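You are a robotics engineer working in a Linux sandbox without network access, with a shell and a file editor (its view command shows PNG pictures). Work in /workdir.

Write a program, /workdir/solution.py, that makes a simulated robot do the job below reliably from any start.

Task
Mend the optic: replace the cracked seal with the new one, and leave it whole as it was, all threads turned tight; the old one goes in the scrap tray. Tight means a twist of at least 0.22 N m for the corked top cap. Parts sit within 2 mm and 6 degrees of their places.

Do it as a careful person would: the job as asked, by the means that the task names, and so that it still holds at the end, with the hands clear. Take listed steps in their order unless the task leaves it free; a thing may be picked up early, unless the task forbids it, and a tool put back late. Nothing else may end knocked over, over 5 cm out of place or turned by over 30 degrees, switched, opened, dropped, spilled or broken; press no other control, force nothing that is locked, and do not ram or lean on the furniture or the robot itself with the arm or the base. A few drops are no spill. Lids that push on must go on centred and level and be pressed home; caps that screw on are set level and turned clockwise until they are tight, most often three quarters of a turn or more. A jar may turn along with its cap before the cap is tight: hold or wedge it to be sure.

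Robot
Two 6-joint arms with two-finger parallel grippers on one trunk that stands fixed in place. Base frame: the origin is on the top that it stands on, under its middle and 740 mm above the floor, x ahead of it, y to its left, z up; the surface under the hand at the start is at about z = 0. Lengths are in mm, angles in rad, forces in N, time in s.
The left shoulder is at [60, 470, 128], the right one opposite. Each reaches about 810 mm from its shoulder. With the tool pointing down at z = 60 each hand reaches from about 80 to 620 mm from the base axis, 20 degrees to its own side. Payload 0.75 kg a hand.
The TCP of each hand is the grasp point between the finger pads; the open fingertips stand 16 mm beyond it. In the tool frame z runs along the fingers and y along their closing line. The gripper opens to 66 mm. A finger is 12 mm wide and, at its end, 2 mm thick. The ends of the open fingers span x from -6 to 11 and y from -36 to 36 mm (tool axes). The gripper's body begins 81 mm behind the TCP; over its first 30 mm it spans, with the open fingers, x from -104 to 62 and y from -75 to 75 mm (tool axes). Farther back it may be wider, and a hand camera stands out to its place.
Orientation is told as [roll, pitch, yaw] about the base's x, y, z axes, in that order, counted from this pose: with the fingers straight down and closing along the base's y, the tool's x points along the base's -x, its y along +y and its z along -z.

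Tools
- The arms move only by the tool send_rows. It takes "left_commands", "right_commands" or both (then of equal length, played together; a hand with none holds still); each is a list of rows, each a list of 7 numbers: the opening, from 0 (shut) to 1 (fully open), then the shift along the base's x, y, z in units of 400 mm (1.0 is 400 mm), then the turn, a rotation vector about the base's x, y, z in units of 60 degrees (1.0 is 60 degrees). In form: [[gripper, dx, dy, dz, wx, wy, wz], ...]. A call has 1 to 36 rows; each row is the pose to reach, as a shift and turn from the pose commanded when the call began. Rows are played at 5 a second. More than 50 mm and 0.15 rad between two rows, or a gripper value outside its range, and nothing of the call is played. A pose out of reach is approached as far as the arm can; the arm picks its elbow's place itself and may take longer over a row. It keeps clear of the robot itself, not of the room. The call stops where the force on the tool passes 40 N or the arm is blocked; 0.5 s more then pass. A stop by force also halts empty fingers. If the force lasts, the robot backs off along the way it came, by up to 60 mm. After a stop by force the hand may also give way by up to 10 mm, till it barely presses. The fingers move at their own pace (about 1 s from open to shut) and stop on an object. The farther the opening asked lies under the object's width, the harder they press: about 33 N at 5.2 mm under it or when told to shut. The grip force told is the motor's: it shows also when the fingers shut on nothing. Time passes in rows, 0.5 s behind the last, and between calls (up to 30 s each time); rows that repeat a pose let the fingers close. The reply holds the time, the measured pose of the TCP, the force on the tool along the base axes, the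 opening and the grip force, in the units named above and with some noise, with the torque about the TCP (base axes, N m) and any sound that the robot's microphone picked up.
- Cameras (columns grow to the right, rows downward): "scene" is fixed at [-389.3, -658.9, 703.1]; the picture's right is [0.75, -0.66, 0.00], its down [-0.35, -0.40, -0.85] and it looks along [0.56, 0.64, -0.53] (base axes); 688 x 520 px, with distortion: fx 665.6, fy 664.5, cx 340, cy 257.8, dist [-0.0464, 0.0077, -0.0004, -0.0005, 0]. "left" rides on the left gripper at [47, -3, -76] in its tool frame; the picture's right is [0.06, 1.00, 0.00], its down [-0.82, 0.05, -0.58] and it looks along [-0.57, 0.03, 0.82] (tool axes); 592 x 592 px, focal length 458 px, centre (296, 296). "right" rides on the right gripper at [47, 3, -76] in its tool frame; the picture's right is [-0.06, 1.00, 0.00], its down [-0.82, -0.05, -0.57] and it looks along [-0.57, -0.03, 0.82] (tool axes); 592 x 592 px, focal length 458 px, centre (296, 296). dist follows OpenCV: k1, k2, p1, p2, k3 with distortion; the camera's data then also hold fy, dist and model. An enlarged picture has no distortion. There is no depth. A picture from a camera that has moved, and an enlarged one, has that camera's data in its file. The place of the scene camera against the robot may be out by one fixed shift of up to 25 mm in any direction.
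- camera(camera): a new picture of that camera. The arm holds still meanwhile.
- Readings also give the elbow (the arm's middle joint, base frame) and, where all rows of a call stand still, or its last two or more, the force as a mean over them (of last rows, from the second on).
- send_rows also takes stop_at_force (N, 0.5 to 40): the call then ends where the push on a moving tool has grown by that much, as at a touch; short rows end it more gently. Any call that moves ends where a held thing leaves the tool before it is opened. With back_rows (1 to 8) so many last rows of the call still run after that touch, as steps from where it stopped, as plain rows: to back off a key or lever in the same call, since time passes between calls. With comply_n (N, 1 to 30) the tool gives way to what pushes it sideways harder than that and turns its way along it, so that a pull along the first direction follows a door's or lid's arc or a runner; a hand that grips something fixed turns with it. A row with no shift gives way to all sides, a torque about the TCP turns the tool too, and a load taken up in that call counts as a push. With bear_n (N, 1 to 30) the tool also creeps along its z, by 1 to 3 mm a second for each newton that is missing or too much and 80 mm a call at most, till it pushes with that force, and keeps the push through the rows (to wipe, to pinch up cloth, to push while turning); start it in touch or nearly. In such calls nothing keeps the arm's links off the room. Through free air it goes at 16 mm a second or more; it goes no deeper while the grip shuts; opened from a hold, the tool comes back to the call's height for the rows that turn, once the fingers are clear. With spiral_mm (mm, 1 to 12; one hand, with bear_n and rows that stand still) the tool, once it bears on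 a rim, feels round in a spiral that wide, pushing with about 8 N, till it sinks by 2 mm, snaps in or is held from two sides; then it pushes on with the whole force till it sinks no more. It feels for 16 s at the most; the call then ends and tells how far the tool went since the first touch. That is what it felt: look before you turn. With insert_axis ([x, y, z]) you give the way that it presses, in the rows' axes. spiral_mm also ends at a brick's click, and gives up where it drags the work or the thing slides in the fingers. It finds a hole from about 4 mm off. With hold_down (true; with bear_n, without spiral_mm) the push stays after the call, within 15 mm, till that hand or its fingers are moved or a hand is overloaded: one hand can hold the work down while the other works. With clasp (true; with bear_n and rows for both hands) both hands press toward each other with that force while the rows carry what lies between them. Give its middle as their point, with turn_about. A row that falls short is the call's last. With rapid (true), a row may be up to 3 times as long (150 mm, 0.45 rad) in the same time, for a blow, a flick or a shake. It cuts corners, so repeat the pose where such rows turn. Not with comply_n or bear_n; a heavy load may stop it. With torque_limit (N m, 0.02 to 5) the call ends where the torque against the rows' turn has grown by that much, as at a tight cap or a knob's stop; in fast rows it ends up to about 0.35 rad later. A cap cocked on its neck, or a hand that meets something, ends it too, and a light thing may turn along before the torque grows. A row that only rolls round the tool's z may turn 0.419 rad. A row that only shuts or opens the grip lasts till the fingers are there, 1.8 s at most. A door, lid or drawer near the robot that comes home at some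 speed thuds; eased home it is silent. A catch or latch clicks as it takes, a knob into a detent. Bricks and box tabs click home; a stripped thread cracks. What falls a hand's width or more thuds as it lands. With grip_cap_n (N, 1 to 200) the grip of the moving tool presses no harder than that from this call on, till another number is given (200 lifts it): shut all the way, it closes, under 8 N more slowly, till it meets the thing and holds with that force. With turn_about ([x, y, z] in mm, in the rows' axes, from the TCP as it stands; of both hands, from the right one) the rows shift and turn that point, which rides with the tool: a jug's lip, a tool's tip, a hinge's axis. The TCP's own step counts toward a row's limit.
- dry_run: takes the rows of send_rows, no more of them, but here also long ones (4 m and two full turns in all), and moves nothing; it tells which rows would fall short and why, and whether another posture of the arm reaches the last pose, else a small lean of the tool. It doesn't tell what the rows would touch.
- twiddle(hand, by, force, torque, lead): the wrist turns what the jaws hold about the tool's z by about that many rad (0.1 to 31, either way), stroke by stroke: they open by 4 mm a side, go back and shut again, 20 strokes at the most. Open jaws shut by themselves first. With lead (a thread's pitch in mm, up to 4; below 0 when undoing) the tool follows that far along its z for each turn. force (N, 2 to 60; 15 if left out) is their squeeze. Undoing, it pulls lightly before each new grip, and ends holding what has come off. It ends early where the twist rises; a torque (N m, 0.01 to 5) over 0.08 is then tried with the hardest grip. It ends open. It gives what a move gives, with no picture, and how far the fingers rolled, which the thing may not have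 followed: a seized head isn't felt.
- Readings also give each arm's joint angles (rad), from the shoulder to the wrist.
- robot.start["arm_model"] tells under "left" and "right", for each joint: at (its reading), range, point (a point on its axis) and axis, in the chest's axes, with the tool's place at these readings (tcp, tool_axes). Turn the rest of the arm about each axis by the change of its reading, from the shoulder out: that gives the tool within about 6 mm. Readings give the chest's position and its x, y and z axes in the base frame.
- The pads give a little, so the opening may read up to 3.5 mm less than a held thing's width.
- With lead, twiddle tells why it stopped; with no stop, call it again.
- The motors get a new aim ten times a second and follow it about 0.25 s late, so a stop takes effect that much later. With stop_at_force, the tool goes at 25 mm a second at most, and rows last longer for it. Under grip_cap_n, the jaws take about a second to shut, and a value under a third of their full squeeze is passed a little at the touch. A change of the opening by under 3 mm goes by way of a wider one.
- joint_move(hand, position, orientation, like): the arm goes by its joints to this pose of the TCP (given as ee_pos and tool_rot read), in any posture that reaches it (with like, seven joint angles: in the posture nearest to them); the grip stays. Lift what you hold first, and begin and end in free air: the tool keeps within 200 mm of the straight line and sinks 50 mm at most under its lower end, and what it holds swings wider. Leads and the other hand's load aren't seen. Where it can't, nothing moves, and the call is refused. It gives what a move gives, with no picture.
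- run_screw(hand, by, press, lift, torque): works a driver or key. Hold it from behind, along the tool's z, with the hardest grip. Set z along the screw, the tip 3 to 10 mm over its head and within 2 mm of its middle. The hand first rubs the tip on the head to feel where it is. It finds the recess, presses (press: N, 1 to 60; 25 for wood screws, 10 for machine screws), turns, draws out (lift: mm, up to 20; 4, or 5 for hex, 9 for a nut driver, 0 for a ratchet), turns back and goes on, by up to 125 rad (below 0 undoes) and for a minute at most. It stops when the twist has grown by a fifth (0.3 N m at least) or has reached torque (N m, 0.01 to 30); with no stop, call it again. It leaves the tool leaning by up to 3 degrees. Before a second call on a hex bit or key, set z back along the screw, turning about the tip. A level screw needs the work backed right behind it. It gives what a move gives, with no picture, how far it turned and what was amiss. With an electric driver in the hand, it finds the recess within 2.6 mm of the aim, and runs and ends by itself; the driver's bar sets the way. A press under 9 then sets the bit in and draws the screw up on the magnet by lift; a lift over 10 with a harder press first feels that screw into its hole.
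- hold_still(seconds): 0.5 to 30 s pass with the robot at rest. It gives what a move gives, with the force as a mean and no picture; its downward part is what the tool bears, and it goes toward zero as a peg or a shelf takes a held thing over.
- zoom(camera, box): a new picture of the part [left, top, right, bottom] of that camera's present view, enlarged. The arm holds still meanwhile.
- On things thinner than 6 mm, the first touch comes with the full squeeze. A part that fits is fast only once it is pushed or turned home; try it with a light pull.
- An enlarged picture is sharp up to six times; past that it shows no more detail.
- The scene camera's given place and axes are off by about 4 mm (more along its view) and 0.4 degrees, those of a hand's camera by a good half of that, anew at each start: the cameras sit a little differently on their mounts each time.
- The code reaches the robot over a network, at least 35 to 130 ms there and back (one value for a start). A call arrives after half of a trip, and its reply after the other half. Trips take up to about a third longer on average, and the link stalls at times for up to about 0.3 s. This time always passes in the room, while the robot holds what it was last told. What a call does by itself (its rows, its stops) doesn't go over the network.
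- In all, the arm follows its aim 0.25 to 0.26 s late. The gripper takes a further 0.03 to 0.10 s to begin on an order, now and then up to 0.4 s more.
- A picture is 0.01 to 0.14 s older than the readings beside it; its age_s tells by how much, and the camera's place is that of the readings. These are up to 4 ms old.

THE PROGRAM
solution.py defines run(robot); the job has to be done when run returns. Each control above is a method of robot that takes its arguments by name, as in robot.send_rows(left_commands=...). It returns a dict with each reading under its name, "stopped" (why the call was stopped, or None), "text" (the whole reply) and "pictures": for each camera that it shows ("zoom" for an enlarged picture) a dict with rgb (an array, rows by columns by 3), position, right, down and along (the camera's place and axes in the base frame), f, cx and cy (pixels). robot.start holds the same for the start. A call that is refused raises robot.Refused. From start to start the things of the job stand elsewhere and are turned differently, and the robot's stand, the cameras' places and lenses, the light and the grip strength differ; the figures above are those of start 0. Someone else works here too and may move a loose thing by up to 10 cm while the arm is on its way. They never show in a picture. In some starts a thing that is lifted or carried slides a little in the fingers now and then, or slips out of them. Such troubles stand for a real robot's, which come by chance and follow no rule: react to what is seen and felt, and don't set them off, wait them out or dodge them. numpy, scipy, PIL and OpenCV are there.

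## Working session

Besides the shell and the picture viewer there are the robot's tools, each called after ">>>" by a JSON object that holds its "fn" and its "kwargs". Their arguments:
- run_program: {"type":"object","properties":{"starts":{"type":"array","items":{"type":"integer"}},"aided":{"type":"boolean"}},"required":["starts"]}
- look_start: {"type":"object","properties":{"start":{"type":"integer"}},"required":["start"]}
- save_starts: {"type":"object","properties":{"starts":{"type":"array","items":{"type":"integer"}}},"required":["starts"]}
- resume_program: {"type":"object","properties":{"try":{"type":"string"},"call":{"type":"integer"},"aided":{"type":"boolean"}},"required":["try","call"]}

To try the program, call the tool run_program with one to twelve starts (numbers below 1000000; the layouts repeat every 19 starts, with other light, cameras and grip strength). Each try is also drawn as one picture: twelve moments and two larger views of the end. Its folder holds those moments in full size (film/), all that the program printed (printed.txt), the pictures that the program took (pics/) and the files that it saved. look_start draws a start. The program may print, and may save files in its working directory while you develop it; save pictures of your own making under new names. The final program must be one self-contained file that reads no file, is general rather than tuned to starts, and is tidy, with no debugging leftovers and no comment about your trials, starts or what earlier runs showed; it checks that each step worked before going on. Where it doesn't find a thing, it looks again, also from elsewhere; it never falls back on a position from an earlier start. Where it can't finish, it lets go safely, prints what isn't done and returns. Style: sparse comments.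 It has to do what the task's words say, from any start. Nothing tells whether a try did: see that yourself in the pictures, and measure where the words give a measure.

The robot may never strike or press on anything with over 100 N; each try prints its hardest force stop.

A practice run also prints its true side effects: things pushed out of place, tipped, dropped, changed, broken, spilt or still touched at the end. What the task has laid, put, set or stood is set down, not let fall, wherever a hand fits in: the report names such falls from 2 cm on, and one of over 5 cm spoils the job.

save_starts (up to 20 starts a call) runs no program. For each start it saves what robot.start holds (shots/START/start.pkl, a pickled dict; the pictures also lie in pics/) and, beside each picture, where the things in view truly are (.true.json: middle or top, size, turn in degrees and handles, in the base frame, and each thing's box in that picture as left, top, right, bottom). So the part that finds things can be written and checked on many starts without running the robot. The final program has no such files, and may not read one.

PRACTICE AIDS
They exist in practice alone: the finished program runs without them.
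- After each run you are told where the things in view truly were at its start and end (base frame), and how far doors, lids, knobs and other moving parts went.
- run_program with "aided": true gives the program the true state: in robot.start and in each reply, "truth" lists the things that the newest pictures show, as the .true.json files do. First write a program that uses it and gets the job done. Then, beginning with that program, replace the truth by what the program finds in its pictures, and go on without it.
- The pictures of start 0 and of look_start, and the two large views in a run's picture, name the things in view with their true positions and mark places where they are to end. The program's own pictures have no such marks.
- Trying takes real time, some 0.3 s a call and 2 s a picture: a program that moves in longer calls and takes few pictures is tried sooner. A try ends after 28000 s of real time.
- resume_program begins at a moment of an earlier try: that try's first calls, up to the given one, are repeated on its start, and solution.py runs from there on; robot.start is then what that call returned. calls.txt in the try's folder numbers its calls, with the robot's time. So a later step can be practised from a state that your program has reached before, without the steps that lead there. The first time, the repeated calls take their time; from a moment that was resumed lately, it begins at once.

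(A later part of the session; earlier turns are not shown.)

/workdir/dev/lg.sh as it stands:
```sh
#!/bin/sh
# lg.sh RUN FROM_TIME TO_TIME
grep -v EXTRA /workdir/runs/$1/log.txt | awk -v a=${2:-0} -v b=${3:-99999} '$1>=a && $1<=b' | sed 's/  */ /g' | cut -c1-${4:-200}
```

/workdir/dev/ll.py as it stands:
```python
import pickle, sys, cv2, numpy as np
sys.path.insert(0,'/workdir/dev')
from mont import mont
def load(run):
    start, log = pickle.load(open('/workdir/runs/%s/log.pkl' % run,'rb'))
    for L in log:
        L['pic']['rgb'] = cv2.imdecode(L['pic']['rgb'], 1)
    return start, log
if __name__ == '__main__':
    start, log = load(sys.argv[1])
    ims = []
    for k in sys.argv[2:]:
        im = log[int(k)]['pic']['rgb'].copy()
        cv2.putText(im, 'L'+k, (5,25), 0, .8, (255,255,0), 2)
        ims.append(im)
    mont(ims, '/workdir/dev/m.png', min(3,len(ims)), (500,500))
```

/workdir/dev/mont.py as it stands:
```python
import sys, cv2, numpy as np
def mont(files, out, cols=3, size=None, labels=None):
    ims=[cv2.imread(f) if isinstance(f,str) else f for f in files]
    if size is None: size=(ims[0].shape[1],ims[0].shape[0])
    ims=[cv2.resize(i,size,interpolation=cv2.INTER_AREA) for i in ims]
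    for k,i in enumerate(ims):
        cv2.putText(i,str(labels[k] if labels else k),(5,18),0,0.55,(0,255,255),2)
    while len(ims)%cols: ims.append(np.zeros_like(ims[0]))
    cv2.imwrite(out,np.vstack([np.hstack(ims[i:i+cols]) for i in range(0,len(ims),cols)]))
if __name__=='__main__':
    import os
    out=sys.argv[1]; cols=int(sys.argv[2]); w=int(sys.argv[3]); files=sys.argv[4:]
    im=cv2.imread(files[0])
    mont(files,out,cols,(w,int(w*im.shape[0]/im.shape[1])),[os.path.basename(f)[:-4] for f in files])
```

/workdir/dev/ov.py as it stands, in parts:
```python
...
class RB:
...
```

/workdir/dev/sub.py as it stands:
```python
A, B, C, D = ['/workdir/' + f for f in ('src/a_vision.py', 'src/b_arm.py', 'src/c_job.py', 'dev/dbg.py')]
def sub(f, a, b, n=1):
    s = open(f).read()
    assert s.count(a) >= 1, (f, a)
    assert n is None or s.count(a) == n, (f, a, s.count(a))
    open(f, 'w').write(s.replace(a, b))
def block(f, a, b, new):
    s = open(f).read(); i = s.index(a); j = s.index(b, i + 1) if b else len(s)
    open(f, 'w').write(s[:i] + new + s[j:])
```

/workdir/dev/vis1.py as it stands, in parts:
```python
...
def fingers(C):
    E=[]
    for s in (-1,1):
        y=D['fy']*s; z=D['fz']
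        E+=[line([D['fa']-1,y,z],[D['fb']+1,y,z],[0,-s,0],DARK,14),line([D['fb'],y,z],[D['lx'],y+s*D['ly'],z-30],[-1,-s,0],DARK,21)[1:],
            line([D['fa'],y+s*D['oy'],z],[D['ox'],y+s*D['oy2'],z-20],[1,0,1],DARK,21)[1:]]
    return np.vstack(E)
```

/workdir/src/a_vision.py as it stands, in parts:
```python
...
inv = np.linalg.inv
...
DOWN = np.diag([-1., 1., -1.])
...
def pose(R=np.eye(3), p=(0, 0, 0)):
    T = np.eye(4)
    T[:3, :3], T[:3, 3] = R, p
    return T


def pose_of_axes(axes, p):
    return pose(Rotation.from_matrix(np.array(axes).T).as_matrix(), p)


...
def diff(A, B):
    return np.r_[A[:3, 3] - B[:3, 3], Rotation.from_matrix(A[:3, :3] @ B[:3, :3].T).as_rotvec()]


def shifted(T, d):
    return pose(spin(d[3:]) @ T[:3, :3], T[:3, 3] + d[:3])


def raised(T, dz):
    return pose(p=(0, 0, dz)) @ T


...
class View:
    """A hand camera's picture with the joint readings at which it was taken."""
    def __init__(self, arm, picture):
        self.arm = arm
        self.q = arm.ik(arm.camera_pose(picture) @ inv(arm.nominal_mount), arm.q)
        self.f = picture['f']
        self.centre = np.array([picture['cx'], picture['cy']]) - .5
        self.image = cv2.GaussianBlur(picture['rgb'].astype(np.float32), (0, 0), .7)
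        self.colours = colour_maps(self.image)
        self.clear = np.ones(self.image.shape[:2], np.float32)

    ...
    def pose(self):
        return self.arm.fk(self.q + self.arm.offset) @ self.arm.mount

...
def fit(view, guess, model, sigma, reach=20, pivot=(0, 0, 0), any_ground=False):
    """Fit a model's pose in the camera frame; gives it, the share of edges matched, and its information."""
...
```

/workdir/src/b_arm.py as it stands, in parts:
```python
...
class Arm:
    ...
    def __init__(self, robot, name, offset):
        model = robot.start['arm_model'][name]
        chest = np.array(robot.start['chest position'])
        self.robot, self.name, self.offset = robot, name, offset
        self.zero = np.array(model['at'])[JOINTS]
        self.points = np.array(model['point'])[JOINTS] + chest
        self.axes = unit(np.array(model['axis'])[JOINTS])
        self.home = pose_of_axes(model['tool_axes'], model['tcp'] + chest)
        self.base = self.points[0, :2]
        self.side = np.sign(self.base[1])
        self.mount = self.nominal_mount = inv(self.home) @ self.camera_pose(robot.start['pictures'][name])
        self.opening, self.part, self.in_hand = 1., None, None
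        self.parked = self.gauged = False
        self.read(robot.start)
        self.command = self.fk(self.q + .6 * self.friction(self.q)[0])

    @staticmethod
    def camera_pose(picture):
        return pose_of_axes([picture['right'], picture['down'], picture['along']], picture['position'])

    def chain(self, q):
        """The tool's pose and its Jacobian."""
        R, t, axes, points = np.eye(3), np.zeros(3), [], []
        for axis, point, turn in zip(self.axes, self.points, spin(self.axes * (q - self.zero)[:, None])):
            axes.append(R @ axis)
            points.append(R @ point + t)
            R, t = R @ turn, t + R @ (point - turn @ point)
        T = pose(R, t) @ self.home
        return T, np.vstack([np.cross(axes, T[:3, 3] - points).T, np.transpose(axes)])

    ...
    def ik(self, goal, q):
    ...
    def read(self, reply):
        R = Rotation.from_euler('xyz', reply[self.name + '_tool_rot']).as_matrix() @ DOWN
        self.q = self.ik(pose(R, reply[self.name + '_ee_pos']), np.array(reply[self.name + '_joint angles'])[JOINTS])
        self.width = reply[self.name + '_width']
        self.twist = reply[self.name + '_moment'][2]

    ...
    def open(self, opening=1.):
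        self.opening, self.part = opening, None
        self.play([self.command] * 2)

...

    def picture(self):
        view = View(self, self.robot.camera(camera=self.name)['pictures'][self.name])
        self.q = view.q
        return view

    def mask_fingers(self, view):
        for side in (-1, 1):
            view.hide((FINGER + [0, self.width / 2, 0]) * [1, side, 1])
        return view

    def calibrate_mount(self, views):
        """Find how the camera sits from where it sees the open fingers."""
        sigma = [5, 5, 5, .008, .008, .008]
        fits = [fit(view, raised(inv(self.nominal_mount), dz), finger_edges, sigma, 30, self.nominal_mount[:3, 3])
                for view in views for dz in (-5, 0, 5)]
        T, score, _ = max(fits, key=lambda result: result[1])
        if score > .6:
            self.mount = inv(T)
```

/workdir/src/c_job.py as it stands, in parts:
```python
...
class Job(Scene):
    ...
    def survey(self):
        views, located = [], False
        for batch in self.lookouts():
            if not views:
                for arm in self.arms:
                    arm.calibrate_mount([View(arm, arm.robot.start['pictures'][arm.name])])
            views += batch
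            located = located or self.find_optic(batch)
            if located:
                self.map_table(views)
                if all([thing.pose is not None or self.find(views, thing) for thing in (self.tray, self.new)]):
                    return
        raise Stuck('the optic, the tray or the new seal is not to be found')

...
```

```bash
cd /workdir && grep -n "bring\|withdraw" runs/024_start22/log.txt | tr '\n' ' '; echo; t=$(grep "bring cap" runs/024_start22/log.txt | tail -1 | awk '{print $1}'); dev/lg.sh 024_start22 $t 9999 165 | grep -v "=goto\|=close"
```

```text
12:  26.3 c15    bring cap  78: 222.5 c122   bring tube  106: 264.2 c152   bring cracked seal   146: 330.0 c192   bring new seal   182: 402.0 c241   bring tube   365: 699.1 c464   bring cap   529:1180.2 c716   withdraw 
 699.1 c464 =look L61 [0.77] hand[153.7 32. 147.2] optic[154.7 32.8] 
 699.1 c464 =sight False tube [0.17] [154.7 32.8 99. ] t0.0 TRUE[157. 36. 101.] t5
 699.1 c464 =is_seated True 
 699.1 c464 =fit_on True 
 699.1 c464 bring cap 
 699.1 c464 take left cap
 704.4 c466 =travel left [266.9 118.7 85. ] yaw -105 miss [ 0.6 1.1 -2.7]
 704.4 c467 =look L62 [] hand[265.8 117.8 82.6] optic[154.7 32.8] 
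 704.4 c467 =find True cap [0.85] [261.2 108.8 19.1] t0.0 TRUE[263. 120. 20.] t0
 704.4 c467 =sight True cap [] [261.2 108.8 19.1] t0.0 TRUE[263. 120. 20.] t0
 708.2 c470 =look L63 [] hand[260.6 103.1 29.5] optic[154.7 32.8] 
 708.2 c470 =find True cap [0.69, 0.71] [261.1 108.8 19.6] t0.0 TRUE[263. 120. 20.] t0
 708.2 c470 =sight True cap [] [261.1 108.8 19.6] t0.0 TRUE[263. 120. 20.] t0
 718.6 c478 =creep True to 19.1 at [260.3 107.8 17.1] 
 726.5 c484 =creep True to 31.5 at [262.4 102.7 32.9] [262.8 104.3 35.1] t1.8 TRUE[264. 116. 35.] t2
 727.9 c486 =look L64 [0.64] hand[261.4 98.9 43.9] optic[154.7 32.7] held[ 3.6 0.1 17.8] t0.2 -> [262.4 102.5 46. ] t2.2 TRUE[264. 114. 46.] t3
 727.9 c486 =take True 
 727.9 c486 screw_on left
 727.9 c486 =stroke [-180.9 25.4]
 727.9 c486 seat left 0.4426308974218669 124.16
 727.9 c486 approach left 
 736.0 c488 =travel left [158. 34.3 162.8] yaw 25 miss [-1.1 -1. -2.4]
 736.0 c489 =look L65 [0.67, 0.97] hand[155.7 33.2 160.9] optic[154.8 32.7] held[ 4.1 0.1 17.9] t0.8 -> [152.2 31.7 162.9] t1.0 TRUE[158. 38. 163.] t1
 736.0 c489 =approach 
 739.2 c492 =look L66 [0.59, 0.88] hand[157.8 33.7 157.3] optic[154.8 32.7] held[ 3.9 0.1 17.8] t0.2 -> [154.3 32.2 159.5] t2.1 TRUE[160. 39. 159.] t2
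 751.2 c501 =creep False to 134.0 at [158. 34.5 141.4] [154.5 32.9 143.5] t1.2 TRUE[160. 40. 144.] t0
 751.2 c501 =seat True 
 758.3 c503 =roll True 206 J6 -100 Mz 0.12 w 42.4 at [151.7 32.8 140.9] TRUE[160. 40. 143.] t0
 767.0 c506 =roll True -205 J6 104 Mz -0.01 w 66.0 at [158.5 35. 140.1] TRUE[160. 40. 143.] t0
 774.0 c512 =creep True to 149.9 at [158.6 36. 153.3] 
 783.0 c519 =creep True to 142.9 at [155.9 34.2 142.4] 
 793.4 c523 =roll True 206 J6 -101 Mz 0.07 w 42.1 at [153.6 33. 141.4] TRUE[160. 40. 142.] t0
 802.0 c526 =roll True -205 J6 104 Mz -0.01 w 65.9 at [155.4 33. 141.6] TRUE[160. 40. 142.] t0
 810.9 c529 =roll True 206 J6 -101 Mz 0.08 w 42.0 at [154.4 32.9 140.8] TRUE[160. 40. 142.] t0
 819.5 c532 =roll True -205 J6 103 Mz -0.01 w 66.2 at [155.2 33.3 141.2] TRUE[160. 40. 142.] t0
 828.5 c535 =roll True 206 J6 -101 Mz 0.10 w 42.2 at [154.2 32.8 140. ] TRUE[160. 40. 141.] t0
 837.0 c538 =roll True -205 J6 102 Mz -0.02 w 66.1 at [155.4 33.1 140.1] TRUE[160. 40. 141.] t0
 847.8 c542 =roll True 206 J6 -100 Mz 0.08 w 41.5 at [154.3 33. 139.3] TRUE[160. 40. 140.] t0
 856.4 c545 =roll True -205 J6 104 Mz -0.03 w 65.6 at [155.7 33.1 139.8] TRUE[160. 40. 140.] t0
 861.6 c547 STOPPED stopped in row 12 (left hand): the torque grew by the amount asked; the commanded pose is now the measured one
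 861.6 c547 =roll False 206 J6 26 Mz -0.39 w 41.6 at [155. 32.5 138.4] TRUE[160. 40. 140.] t0
 861.6 c547 tighten left
 863.6 c549 =roll True 6 J6 23 Mz 0.51 w 41.4 at [155. 32.5 138.4] TRUE[160. 40. 140.] t0
 863.6 c549 =tighten True 
 865.1 c550 is_seated left cap
 866.9 c552 =look L67 [0.77] hand[155.1 29.5 178.3] optic[154.9 32.7] 
 866.9 c552 =sight True cap [0.67] [154.7 31.1 138.3] t0.5 TRUE[160. 40. 140.] t0
 866.9 c552 =is_seated False 
 866.9 c552 =screw_on False 
 866.9 c552 take left cap
 866.9 c552 =stroke [-180.9 25.4]
 866.9 c552 approach left 
 875.3 c555 =travel left [153.4 31. 190. ] yaw 179 miss [-0.3 2.2 2.7]
 875.3 c556 =look L68 [0.98] hand[150.4 32.7 193.2] optic[154.6 32.8] 
 875.3 c556 =approach 
 875.3 c556 =sight True cap [0.73] [152.1 32.9 139.7] t0.7 TRUE[160. 40. 140.] t0
 878.9 c559 =look L69 [0.96] hand[148.3 33. 151.6] optic[154.5 32.8] 
 878.9 c559 =sight True cap [0.65] [152.5 32.1 139.8] t0.3 TRUE[160. 40. 140.] t0
 878.9 c559 unscrew left -3.1568833393669475 0.4431166606330519
 882.8 c562 =creep True to 146.3 at [152.6 33.9 145.9] 
 888.9 c567 =creep True to 139.3 at [152.5 32.1 139.5] 
 899.6 c571 =roll True -206 J6 105 Mz -0.06 w 42.0 at [157.9 34.1 139.7] TRUE[160. 40. 141.] t0
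 903.0 c574 =creep False to 145.7 at [157.9 34.1 139.8] 
 911.3 c577 =roll True 206 J6 -100 Mz 0.03 w 66.1 at [157.4 31.4 142.3] TRUE[160. 40. 141.] t0
 917.6 c582 =creep True to 140.1 at [152.8 33.2 140.4] 
 926.6 c585 =roll True -206 J6 105 Mz -0.05 w 42.0 at [158. 34.3 140.6] TRUE[160. 40. 141.] t0
 929.9 c588 =creep False to 146.6 at [158. 34.3 140.6] 
 938.5 c591 =roll True 206 J6 -100 Mz 0.02 w 66.0 at [157.6 33.8 141.2] TRUE[160. 40. 141.] t0
 950.3 c596 =roll True -206 J6 105 Mz -0.05 w 43.5 at [157.1 33.9 144.1] TRUE[160. 40. 142.] t0
 953.6 c599 =creep False to 150.1 at [157.1 33.8 144.1] 
 962.2 c602 =roll True 206 J6 -100 Mz 0.04 w 65.9 at [156.8 33.5 145. ] TRUE[160. 40. 142.] t0
 966.9 c606 =creep True to 148.6 at [157.3 33.8 148.5] 
 974.4 c612 =creep True to 141.6 at [152.8 33.1 140.3] 
 983.5 c615 =roll True -206 J6 104 Mz -0.06 w 41.9 at [157.8 34.2 140.1] TRUE[160. 40. 143.] t0
 986.9 c618 =creep False to 146.1 at [157.8 34.2 140.1] 
 995.2 c621 =roll True 206 J6 -100 Mz 0.04 w 65.2 at [157.2 34.7 140.7] TRUE[160. 40. 143.] t0
1008.5 c627 =roll True -206 J6 105 Mz -0.05 w 41.9 at [158.3 34.5 142.3] TRUE[160. 40. 143.] t0
1011.8 c630 =creep False to 148.3 at [158.2 34.4 142.3] 
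1020.4 c633 =roll True 206 J6 -100 Mz 0.05 w 66.0 at [157.1 34.2 142.9] TRUE[160. 40. 143.] t0
1030.8 c637 =roll True -206 J6 105 Mz 0.00 w 42.0 at [157.2 34.2 144. ] TRUE[160. 40. 145.] t0
1035.3 c641 =creep True to 150.0 at [156.5 35.6 149.9] 
1035.3 c641 =unscrew 
1041.1 c646 =creep True to 163.9 at [154.5 36.6 164.6] [151.8 35.3 164.8] t1.7 TRUE[157. 42. 165.] t1
1042.6 c648 =look L70 [0.67, 0.98] hand[153.1 37.4 165.2] optic[154.6 32.8] held[ 1.6 0.1 19.4] t0.6 -> [151.4 36.8 165.8] t1.8 TRUE[156. 43. 166.] t1
1042.6 c648 =take True 
1042.6 c648 screw_on left
1042.6 c648 =stroke [-180.9 25.4]
1042.6 c648 seat left 0.4425200844988566 124.16
1042.6 c648 approach left 
1044.5 c649 =travel left [156.3 33.5 164.4] yaw 25 miss [-0.5 1.8 -3.8]
1044.5 c650 =look L71 [0.65, 0.97] hand[155.1 35.6 161.1] optic[154.7 32.8] held[ 1.2 0.2 19.7] t0.7 -> [153.7 35.2 161.4] t0.7 TRUE[159. 41. 162.] t1
1044.5 c650 =approach 
1047.8 c653 =look L72 [0.64, 1.0] hand[155.5 33.1 157.2] optic[154.6 32.8] held[ 1.5 0.2 19.4] t0.7 -> [153.9 32.6 157.8] t1.9 TRUE[159. 39. 158.] t2
1059.8 c662 =creep False to 135.6 at [156.3 33.8 142.4] [154.7 33.2 143. ] t0.9 TRUE[160. 40. 144.] t0
1059.8 c662 =seat True 
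1066.9 c664 =roll True 206 J6 -100 Mz 0.06 w 41.6 at [152.9 32.8 141.6] TRUE[160. 40. 143.] t0
1076.2 c667 =roll True -205 J6 103 Mz 0.00 w 65.5 at [155.9 31.1 142.2] TRUE[160. 40. 143.] t0
1086.6 c671 =roll True 206 J6 -102 Mz 0.08 w 42.2 at [154.3 32.7 141.1] TRUE[160. 40. 142.] t0
1095.2 c674 =roll True -206 J6 103 Mz 0.00 w 66.0 at [155.3 31. 140.6] TRUE[160. 40. 142.] t0
1111.3 c682 =roll True 206 J6 -100 Mz 0.09 w 42.4 at [154.2 32.9 141.6] TRUE[160. 40. 142.] t0
1119.7 c685 =roll True -205 J6 104 Mz -0.04 w 65.9 at [155.9 31.8 141.9] TRUE[160. 40. 142.] t0
1130.1 c689 =roll True 206 J6 -101 Mz 0.05 w 43.4 at [153.7 32.9 141.6] TRUE[160. 40. 141.] t0
1138.6 c692 =roll True -205 J6 103 Mz 0.01 w 65.8 at [155.6 32.1 142. ] TRUE[160. 40. 141.] t0
1150.5 c697 =roll True 206 J6 -100 Mz 0.08 w 43.7 at [153.2 33. 142.3] TRUE[160. 40. 140.] t0
1159.4 c700 =roll True -205 J6 104 Mz -0.05 w 65.8 at [156.6 31.4 142.1] TRUE[160. 40. 140.] t0
1165.2 c705 =creep True to 146.9 at [156.6 30.4 148.9] 
1170.2 c709 =creep True to 139.9 at [155.8 33.1 139.2] 
1174.8 c711 STOPPED stopped in row 10 (left hand): the torque grew by the amount asked; the commanded pose is now the measured one
1174.8 c711 =roll False 206 J6 40 Mz -0.40 w 42.5 at [156.1 31.9 139. ] TRUE[160. 40. 140.] t0
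1174.8 c711 tighten left
1176.9 c713 =roll True 6 J6 37 Mz 0.57 w 42.1 at [156.1 31.8 139.1] TRUE[160. 40. 140.] t0
1176.9 c713 =tighten True 
1178.3 c714 is_seated left cap
1180.2 c716 =look L73 [0.92] hand[156.6 29.8 178.3] optic[154.7 32.8] 
1180.2 c716 =sight True cap [0.75] [154.5 32.4 139.8] t0.4 TRUE[160. 40. 140.] t0
1180.2 c716 =is_seated True 
1180.2 c716 =screw_on True 
1180.2 c716 withdraw
1189.5 c720 =travel left [170. 330. 330.] yaw -94 miss [-0.1 0.5 2.5]
1192.1 c722 dq [ 1.6 0.5 -1.2 0.7 -2. -2.1 2. -0.1 0.5 -6.1 1.4 0.7]
```

```bash
cd /workdir && grep -n "bring\|withdraw" runs/024_start26/log.txt | tr '\n' ' '; echo; t=$(grep "bring new" runs/024_start26/log.txt | tail -1 | awk '{print $1}'); u=$(grep "bring tube" runs/024_start26/log.txt | tail -1 | awk '{print $1}'); dev/lg.sh 024_start26 $t $u 165 | grep -v "=sight True new seal \[\]\|=approach\|=take\|=lay"
```

```text
12:  24.7 c14    bring cap  87: 226.3 c125   bring tube  115: 267.9 c155   bring cracked seal   179: 386.5 c232   bring new seal   285: 623.3 c411   bring tube   475: 942.6 c654   bring cap   625:1255.4 c841   withdraw 
 386.5 c231 =travel right [ 82.8 -180. 150.4] yaw 162 miss [ 0.3 -2.8 -0.4]
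 386.5 c232 =look L27 [] hand[ 83.4 -182.2 150. ] optic[15.8 90.2] 
 386.5 c232 =find True scrap tray [0.87] [ 41.6 -163.9 14.9] t0.0 TRUE[ 30. -160. 14.] t0
 386.5 c232 =find True cracked seal [0.69, 0.68] [ 38.8 -161.9 4.8] t0.0 TRUE[ 31. -160. 10.] t0
 386.5 c232 =inspect_tray 
 386.5 c232 =scrap True 
 386.5 c232 bring new seal 
 386.5 c232 take left new seal
 392.6 c234 =travel right [ 170. -330. 330.] yaw 94 miss [-2.1 -0. -1.1]
 401.1 c236 =travel left [139.4 70.8 85. ] yaw 132 miss [-0.1 -1.4 -3.4]
 401.1 c237 =look L28 [] hand[141.5 68.4 81.6] optic[17.8 89.8] 
 401.1 c237 =find True new seal [0.99] [145.3 65.3 4.9] t0.0 TRUE[138. 65. 6.] t0
 407.1 c242 =creep True to 75.0 at [141.6 71.2 73.2] 
 408.6 c243 =goto True [ 0.2 -0.5 2.5 -0.1 0.1 -0.1]
 410.9 c244 =goto True [ 0.1 0.6 9.7 0.1 0. -0.1]
 410.9 c245 =look L29 [] hand[145.4 65.1 26.3] optic[17.8 89.9] 
 410.9 c245 =find True new seal [1.0] [144.1 64.6 5.4] t0.0 TRUE[138. 65. 6.] t0
 414.0 c247 =goto True [ 0.2 0.1 11.4 0.2 0.8 0.4]
 418.6 c251 =creep True to 17.2 at [142.1 66.9 17.7] 
 420.7 c252 =close w 41.8
 424.0 c255 =creep True to 30.0 at [144.1 62.6 29.5] [145.3 60.8 16.9] t2.0 TRUE[140. 61. 17.] t2
 425.8 c257 =look L30 [0.92] hand[147.4 60.4 43.2] optic[17.7 90. ] held[-0. 0.1 17.4] t0.7 -> [147.2 59.9 31.3] t2.7 TRUE[141. 60. 31.] t2
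 425.8 c257 fit_on left
 425.8 c257 seat left -4.28180557013588 70
 425.8 c257 approach left 
 431.2 c259 =travel left [ 18. 89.8 162.4] yaw 114 miss [ 1. 0.4 -2.6]
 431.2 c260 =look L31 [0.96, 0.87] hand[ 20.1 88.7 159.6] optic[18. 89.7] held[ 0. 0.1 17.4] t0.7 -> [ 19.8 88.9 147.7] t0.5 TRUE[ 11. 90. 147.] t1
 434.4 c262 =goto True [ 0.6 -0.2 -0.1 0.2 0.2 0. ]
 437.2 c263 =goto True [-0.2 -0.8 14. 0.1 -0.2 0.3]
 437.2 c264 =look L32 [0.78, 0.68, 0.71] hand[19.8 87.4 99.8] optic[17.7 89.9] held[ 0.1 0.1 17.4] t0.9 -> [19.5 87.1 87.9] t1.8 TRUE[12. 87. 88.] t1
 440.6 c266 =goto True [ 0.1 -0.2 13.6 0.3 0.8 0.2]
 446.5 c271 =creep False to 79.4 at [17.2 89.2 91. ] [16.8 89.3 79.1] t1.1 TRUE[11. 87. 79.] t12
 449.9 c274 =creep True to 102.4 at [ 18.3 87.4 102.5] [17.9 87.1 90.6] t2.3 TRUE[12. 85. 91.] t11
 449.9 c275 =look L33 [0.56, 0.71] hand[ 20.2 85.5 102.6] optic[17.8 89.6] held[-0.4 0.1 15.7] t1.2 -> [19.7 85.5 92.4] t2.1 TRUE[12. 85. 91.] t11
 453.1 c277 =goto True [-0.1 -0.2 17. 0. 0.4 -0. ]
 457.7 c281 =creep False to 77.7 at [17.3 88.6 91.1] [17.1 88.5 80.9] t1.0 TRUE[11. 87. 79.] t12
 462.2 c285 =creep True to 100.7 at [ 17.5 88. 100.5] [17.2 87.6 90.3] t2.2 TRUE[12. 86. 89.] t11
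 462.2 c286 =look L34 [0.57, 0.69, 0.73] hand[18.8 87.8 99.2] optic[17.2 90.2] held[-0.3 0.1 14.9] t2.4 -> [18.6 87.3 89.8] t1.3 TRUE[12. 86. 89.] t11
 467.1 c289 =goto True [-0.2 -0.4 16.5 0.1 -0.5 -0.2]
 473.4 c294 =creep False to 76.9 at [17.4 89. 88.7] [17.4 88.6 79.2] t0.4 TRUE[12. 87. 79.] t12
 476.8 c297 =creep True to 99.9 at [17.6 88.3 99.6] [17.6 87.6 90.2] t1.9 TRUE[12. 86. 90.] t11
 476.8 c298 =look L35 [0.16, 0.09, 0.02, 0.43, 0.32, 0.11] hand[19.3 86.5 99.6] optic[17. 90.1] held[-1.4 0.3 13.3] t3.6 -> [18.7 86.8 91.7] t1.0 TRUE[12. 86. 90.] t
 479.9 c299 =goto True [ 0.4 -0. 15.7 -0.1 0.1 0.1]
 484.5 c303 =creep False to 75.4 at [16.1 90.6 87.3] [15.5 91. 79.4] t0.6 TRUE[11. 89. 78.] t6
 489.0 c307 =creep True to 98.4 at [15.9 90.3 98. ] [15.2 90.4 90.1] t2.1 TRUE[10. 89. 89.] t6
 489.0 c308 =look L36 [0.69, 0.69, 0.7] hand[17.5 88.8 98.1] optic[17. 90.] held[-1.8 0.6 14.7] t6.6 -> [16.6 88.8 88.8] t2.4 TRUE[10. 89. 89.] t6
 492.6 c310 =goto True [-0.4 0.1 15.6 -0.2 0.3 -0.1]
 497.8 c314 =creep False to 76.9 at [16.4 88. 88.9] [15.8 87.7 79.6] t0.7 TRUE[11. 87. 80.] t13
 502.4 c318 =creep True to 99.9 at [ 18. 86.1 101.1] [17.4 85.5 91.7] t2.6 TRUE[12. 84. 92.] t11
 504.8 c319 =seat False 
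 504.8 c319 lay_aside left
 504.8 c319 lay left [-104. 144. 0.]
 509.9 c320 =travel left [-103.4 143.8 39.9] yaw 82 miss [ 0.8 -0.3 -0.1]
 509.9 c321 =look L37 [0.6] hand[-101.7 142.7 39.7] optic[17. 90.] held[-1.9 0.5 12.1] t8.4 -> [-102.2 143.1 33. ] t2.0 TRUE[-108. 143. 29.] t14
 512.0 c322 =goto True [ 0.2 -0.8 9.9 0. -0.2 0.2]
 516.6 c326 =creep False to -2.7 at [-104.2 140.2 18.8] [-104.8 140.2 12. ] t1.3 TRUE[-110. 139. 8.] t6
 521.3 c330 =look L38 [] hand[-103.9 137.9 86.3] optic[17. 90.] 
 521.3 c330 =find True new seal [0.98] [-102.2 139.3 6.4] t0.0 TRUE[-109. 140. 6.] t0
 521.3 c330 =fit_on False 
 521.3 c330 take left new seal
 524.1 c331 =travel left [-103.3 143.1 85. ] yaw 106 miss [ 0.4 0.6 -0.9]
 524.1 c332 =look L39 [] hand[-101.3 142.4 83.8] optic[17. 90.] 
 524.1 c332 =find True new seal [0.99] [-101.5 139.4 6.3] t0.0 TRUE[-109. 140. 6.] t0
 529.1 c336 =creep True to 75.0 at [-100.8 143.1 75.2] 
 529.1 c336 =goto True [ 1.8 -0.1 0.2 1.1 -0.3 -0.1]
 531.1 c337 =goto True [ 0.3 -0.2 10.2 0.1 -0.1 0. ]
 531.1 c338 =look L40 [] hand[-102.1 139.3 27.8] optic[17. 90.] 
 531.1 c338 =find True new seal [0.99] [-102.8 139.8 7. ] t0.0 TRUE[-109. 140. 6.] t0
 535.8 c341 =goto True [-0.2 -0.1 9.7 0.4 0.8 0.6]
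 541.6 c346 =creep True to 18.8 at [-104.5 143.3 19. ] 
 543.4 c347 =close w 42.3
 548.0 c351 =creep True to 31.1 at [-105.9 140.2 31.2] [-105.2 136.2 19.2] t2.3 TRUE[-111. 137. 18.] t2
 549.6 c353 =look L41 [0.91] hand[-104.8 137.8 43.8] optic[17. 89.9] held[ 1.9 0.1 17. ] t0.8 -> [-104.9 135.8 32.3] t2.9 TRUE[-112. 136. 31.] t2
 549.6 c353 fit_on left
 549.6 c353 seat left -4.283624088240481 70
 549.6 c353 approach left 
 555.3 c355 =travel left [ 16.5 91.4 162.1] yaw 114 miss [ 0.8 1.6 -1.6]
 555.3 c356 =look L42 [0.9, 0.88] hand[ 18.7 91.6 160.6] optic[17.5 89.8] held[ 1.9 0.1 17.1] t0.8 -> [ 19.2 90.2 148.9] t0.6 TRUE[ 11. 90. 149.] t1
 558.6 c358 =goto True [ 0.6 -0.2 1. 0.3 0.2 -0.1]
 561.5 c359 =goto True [ 0. -0.2 13.4 0.1 -0. 0.1]
 561.5 c360 =look L43 [0.82, 0.71] hand[ 18.8 88.5 100.4] optic[17.6 89.6] held[ 1.9 0.1 17.1] t0.9 -> [19.3 86.6 88.9] t1.9 TRUE[12. 87. 89.] t1
 566.2 c363 =goto True [-0.4 -0.1 14.5 0.4 0.6 0.4]
 571.9 c368 =creep False to 79.1 at [15.6 90.1 91.1] [16. 88.5 79.5] t0.8 TRUE[11. 87. 79.] t12
 575.4 c371 =creep True to 102.1 at [ 15.2 88.2 102. ] [15.6 86.2 90.5] t2.3 TRUE[10. 85. 91.] t10
 575.4 c372 =look L44 [0.54, 0.72] hand[ 17.3 86.8 101.9] optic[17.6 89.6] held[ 1.9 0. 15.2] t0.8 -> [17.8 84.8 92.3] t1.9 TRUE[10. 85. 91.] t10
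 582.9 c377 =goto True [ 0.1 -0. 17. -0.1 -0.2 -0.3]
 587.5 c381 =creep False to 77.1 at [15.9 90.9 90.8] [16.7 88.8 81.2] t0.8 TRUE[11. 88. 79.] t10
 592.0 c385 =creep True to 100.1 at [ 16.8 90.7 100.1] [17.5 88.5 90.5] t2.0 TRUE[12. 88. 89.] t9
 592.0 c386 =look L45 [0.56, 0.73] hand[ 18.9 89.5 100. ] optic[17.6 89.6] held[ 1.6 -0. 15.2] t1.7 -> [19.6 87.4 90.4] t1.2 TRUE[12. 88. 89.] t9
 596.9 c389 =goto True [ 0.1 0.2 15.1 1.1 0.2 -0.5]
 601.5 c393 =creep False to 77.1 at [15.7 91.1 89.8] [16.3 89.4 80.2] t0.8 TRUE[11. 88. 78.] t9
 607.3 c398 =creep True to 100.1 at [ 15.9 91.2 100. ] [16.6 89.2 90.4] t1.1 TRUE[11. 88. 89.] t8
 607.3 c399 =look L46 [0.78, 0.73] hand[17.9 89.8 99.8] optic[17.6 89.6] held[ 1.6 0.1 15.7] t6.5 -> [18.6 87.4 89.6] t4.6 TRUE[11. 88. 89.] t8
 613.8 c403 =goto True [-0. -0.4 17.4 -0.1 0.1 0. ]
 619.8 c408 =creep False to 77.4 at [14.6 93. 86.8] [15.8 89.9 76.9] t0.3 TRUE[10. 90. 76.] t1
 619.8 c408 =seat True 
 621.2 c409 is_seated left new seal
 623.3 c411 =look L47 [0.81] hand[ 15.2 91.5 117.9] optic[17. 89.5] 
 623.3 c411 =sight True new seal [0.71] [17.4 89. 75.4] t1.1 TRUE[10. 90. 76.] t0
 623.3 c411 =is_seated True 
 623.3 c411 =fit_on True 
 623.3 c411 bring tube 
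 623.3 c411 take left tube
```

```bash
cd /workdir && cat > dev/t3.py <<'E'
import sys; sys.path.insert(0,'/workdir/dev')
from ov import *
np.set_printoptions(precision=2)
for run in ('024_start20','024_start26','024_start22'):
    start,log=load(run); r=RB(); r.start=start; j=Job(r)
    for a in j.arms:
        T=pose(Rotation.from_euler('xyz', start[a.name+'_tool_rot']).as_matrix()@DOWN, start[a.name+'_ee_pos'])
        print(run,a.name,diff(a.home,T)*[1,1,1,57,57,57],a.nominal_mount[:3,3], start['chest position'], a.q-a.zero)
E
python dev/t3.py; head -c 1500 runs/024_start26/calls.txt; ls runs/024_start26 runs/024_start26/pics | head -20
```

```text
024_start20 left [-0.    0.2  -0.1   0.05 -0.06  0.04] [ 47.82  -1.77 -75.27] [0.1, 0.1, 128.0] [-0.  0. -0.  0.  0. -0.]
024_start20 right [-0.1   0.   -0.1   0.04 -0.    0.02] [ 47.52   2.97 -74.87] [0.1, 0.1, 128.0] [ 0.  0. -0. -0.  0.  0.]
024_start26 left [ 0.1  -0.1   0.   -0.04 -0.03 -0.04] [ 45.58  -2.79 -75.72] [0.1, 0.0, 127.9] [ 0.  0. -0. -0.  0.  0.]
024_start26 right [ 0.3   0.2  -0.2   0.05  0.    0.02] [ 46.72   3.07 -74.87] [0.1, 0.0, 127.9] [-0. -0. -0. -0.  0. -0.]
024_start22 left [-0.2   0.    0.4   0.03 -0.03  0.04] [ 48.48  -3.17 -75.03] [-0.1, -0.0, 128.2] [-0. -0.  0.  0. -0. -0.]
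024_start22 right [-0.    0.    0.1  -0.01  0.01  0.03] [ 48.51   2.6  -73.84] [-0.1, -0.0, 128.2] [ 0. -0.  0. -0. -0.  0.]
1 4.5 s send_rows
2 8.8 s send_rows
3 10.4 s send_rows
4 10.6 s camera
5 13.2 s send_rows
6 13.3 s camera
7 16.7 s send_rows
8 16.8 s camera
9 18.6 s send_rows
10 18.7 s camera
11 21.3 s send_rows
12 21.4 s camera
13 24.7 s send_rows
14 24.9 s camera
15 28.4 s dry_run
16 33.3 s send_rows
17 33.4 s camera
18 35.6 s send_rows
19 35.8 s camera
20 37.5 s send_rows
21 39.4 s send_rows
22 39.6 s camera
23 41.1 s send_rows
24 42.4 s send_rows
25 43.6 s send_rows
26 44.4 s send_rows
27 45.9 s send_rows
28 47.1 s send_rows
29 48.4 s send_rows
30 49.6 s send_rows
31 50.5 s send_rows
32 51.9 s send_rows
33 53.8 s send_rows
34 58.6 s send_rows
35 59.9 s send_rows
36 61.1 s send_rows
37 61.9 s send_rows
38 63.2 s send_rows
39 68.0 s send_rows
40 69.5 s send_rows
41 70.9 s send_rows
42 72.8 s send_rows
43 77.6 s send_rows
44 78.9 s send_rows
45 80.1 s send_rows
46 80.9 s send_rows
47 82.3 s send_rows
48 87.2 s send_rows
49 88.6 s send_rows
50 90.5 s send_rows
51 95.3 s send_rows
52 96.6 s send_rows
53 97.8 s send_rows
54 98.7 s send_rows
55 100.1 s send_rows
56 104.9 s send_rows
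57 106.4 s send_rows
58 108.0 s send_rows
59 109.8 s send_rows
60 114.7 s send_rows
61 115.9 s send_rows
62 117.1 s send_rows
63 118.0 s send_rows
64 119.4 s send_rows
65 124.2 s send_rows
66 125.5 s send_rows
67 126.7 s send_rows
68 127.9 s send_rows
69 128.8 s send_rows
70 130.3 s send_rows
71 131.5 s send_rows
72 132.7 s send_rows
73 133.6 s send_rows
74 135.0 s send_rows
75 136.9 s send_rows
76 141.7 s send_rowruns/024_start26:
calls.txt
film
film.png
log.pkl
log.txt
pics
printed.txt
solution.py

runs/024_start26/pics:
000_left.json
000_left.png
000_right.json
000_right.png
000_scene.json
000_scene.png
005_left.json
005_left.png
007_left.json
```

```bash
cd /workdir && python - <<'E'
import sys; sys.path.insert(0,'dev')
from sub import *
sub(A, '''        self.arm = arm
        self.q = arm.ik(arm.camera_pose(picture) @ inv(arm.nominal_mount), arm.q)
''', '''        self.arm, self.q = arm, arm.q
''')
sub(B, '''        self.mount = self.nominal_mount = inv(self.home) @ self.camera_pose(robot.start['pictures'][name])
''', '''        camera = robot.start['pictures'][name]
        self.mount = inv(self.home) @ pose_of_axes([camera[k] for k in ('right', 'down', 'along')], camera['position'])
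''')
block(B, "    @staticmethod\n    def camera_pose", "    def chain", "")
block(B, "    def picture(self):", "    def mask_fingers", '''    def picture(self):
        reply = self.robot.camera(camera=self.name)
        self.read(reply)
        return View(self, reply['pictures'][self.name])

''')
block(B, "    def calibrate_mount", None, '''    def calibrate_mount(self):
        """Find how the camera sits from where it sees the open fingers."""
        view, sigma = View(self, self.robot.start['pictures'][self.name]), [5, 5, 5, .008, .008, .008]
        fits = [fit(view, raised(inv(self.mount), dz), finger_edges, sigma, 30, self.mount[:3, 3]) for dz in (-5, 0, 5)]
        T, score, _ = max(fits, key=lambda result: result[1])
        if score > .6:
            self.mount = inv(T)


''')
sub(C, '''            if not views:
                for arm in self.arms:
                    arm.calibrate_mount([View(arm, arm.robot.start['pictures'][arm.name])])
''', '')
sub(C, '''        views, located = [], False
''', '''        views, located = [], False
        for arm in self.arms:
            arm.calibrate_mount()
''')
open(A, 'a').write('''def refit(view, guess, model, sigma, pivot, shifts):
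    """Fit a part against any background, trying these shifts from the guess unless it is plainly there."""
    best = fit(view, guess, model, sigma, 5, pivot, True)
    for d in np.array([np.zeros(6), *shifts]):
        if best[1] > .85:
            break
        start = guess @ shifted(pose(p=pivot), d) @ pose(p=-np.array(pivot))
        for reach in (5, 20):
            best = max(best, fit(view, start, model, sigma, reach, pivot, True), key=lambda result: result[1])
    return best[:2]


''')
E
tail -30 src/a_vision.py | head -22
```

```text
    for window in [r for r in (45, 30, 20, 12, 8, 5, 3, 3) if r <= reach]:
        edges = model(inv(T)[:3, 3])
        target, normal, weight, seen = find_edges(view, T, edges, window, any_ground and window < 8)
        for k in range(4):
            P = carry(T, edges[:, :3])
            depth = np.maximum(P[:, 2:], 1)
            miss = np.sum((target - view.pixels(P)) * normal, 1)
            pull = np.c_[normal, -np.sum(normal * P[:, :2], 1, keepdims=True) / depth] * view.f / depth @ guess[:3, :3]
            J = np.c_[pull, np.cross(carry(inv(guess), P) - pivot - x[:3], pull)]
            w = weight / (1 + (miss / max(.8, window / (2 + 2 * k))) ** 2) ** 1.5
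            x += np.linalg.solve(J.T @ (J * w[:, None]) + np.diag(prior), J.T @ (w * miss) - prior * x)
            R = spin(x[3:])
            T = guess @ pose(R, x[:3] + pivot - R @ pivot)
    score = np.sum((abs(miss) < 1.5) & (weight > .3)) / max(60, seen.sum())
    J = np.c_[pull @ R, np.cross(edges[:, :3], pull @ R)]
    return T, score, J.T @ (J * w[:, None]) / 4


def refit(view, guess, model, sigma, pivot, shifts):
    """Fit a part against any background, trying these shifts from the guess unless it is plainly there."""
    best = fit(view, guess, model, sigma, 5, pivot, True)
    for d in np.array([np.zeros(6), *shifts]):
```

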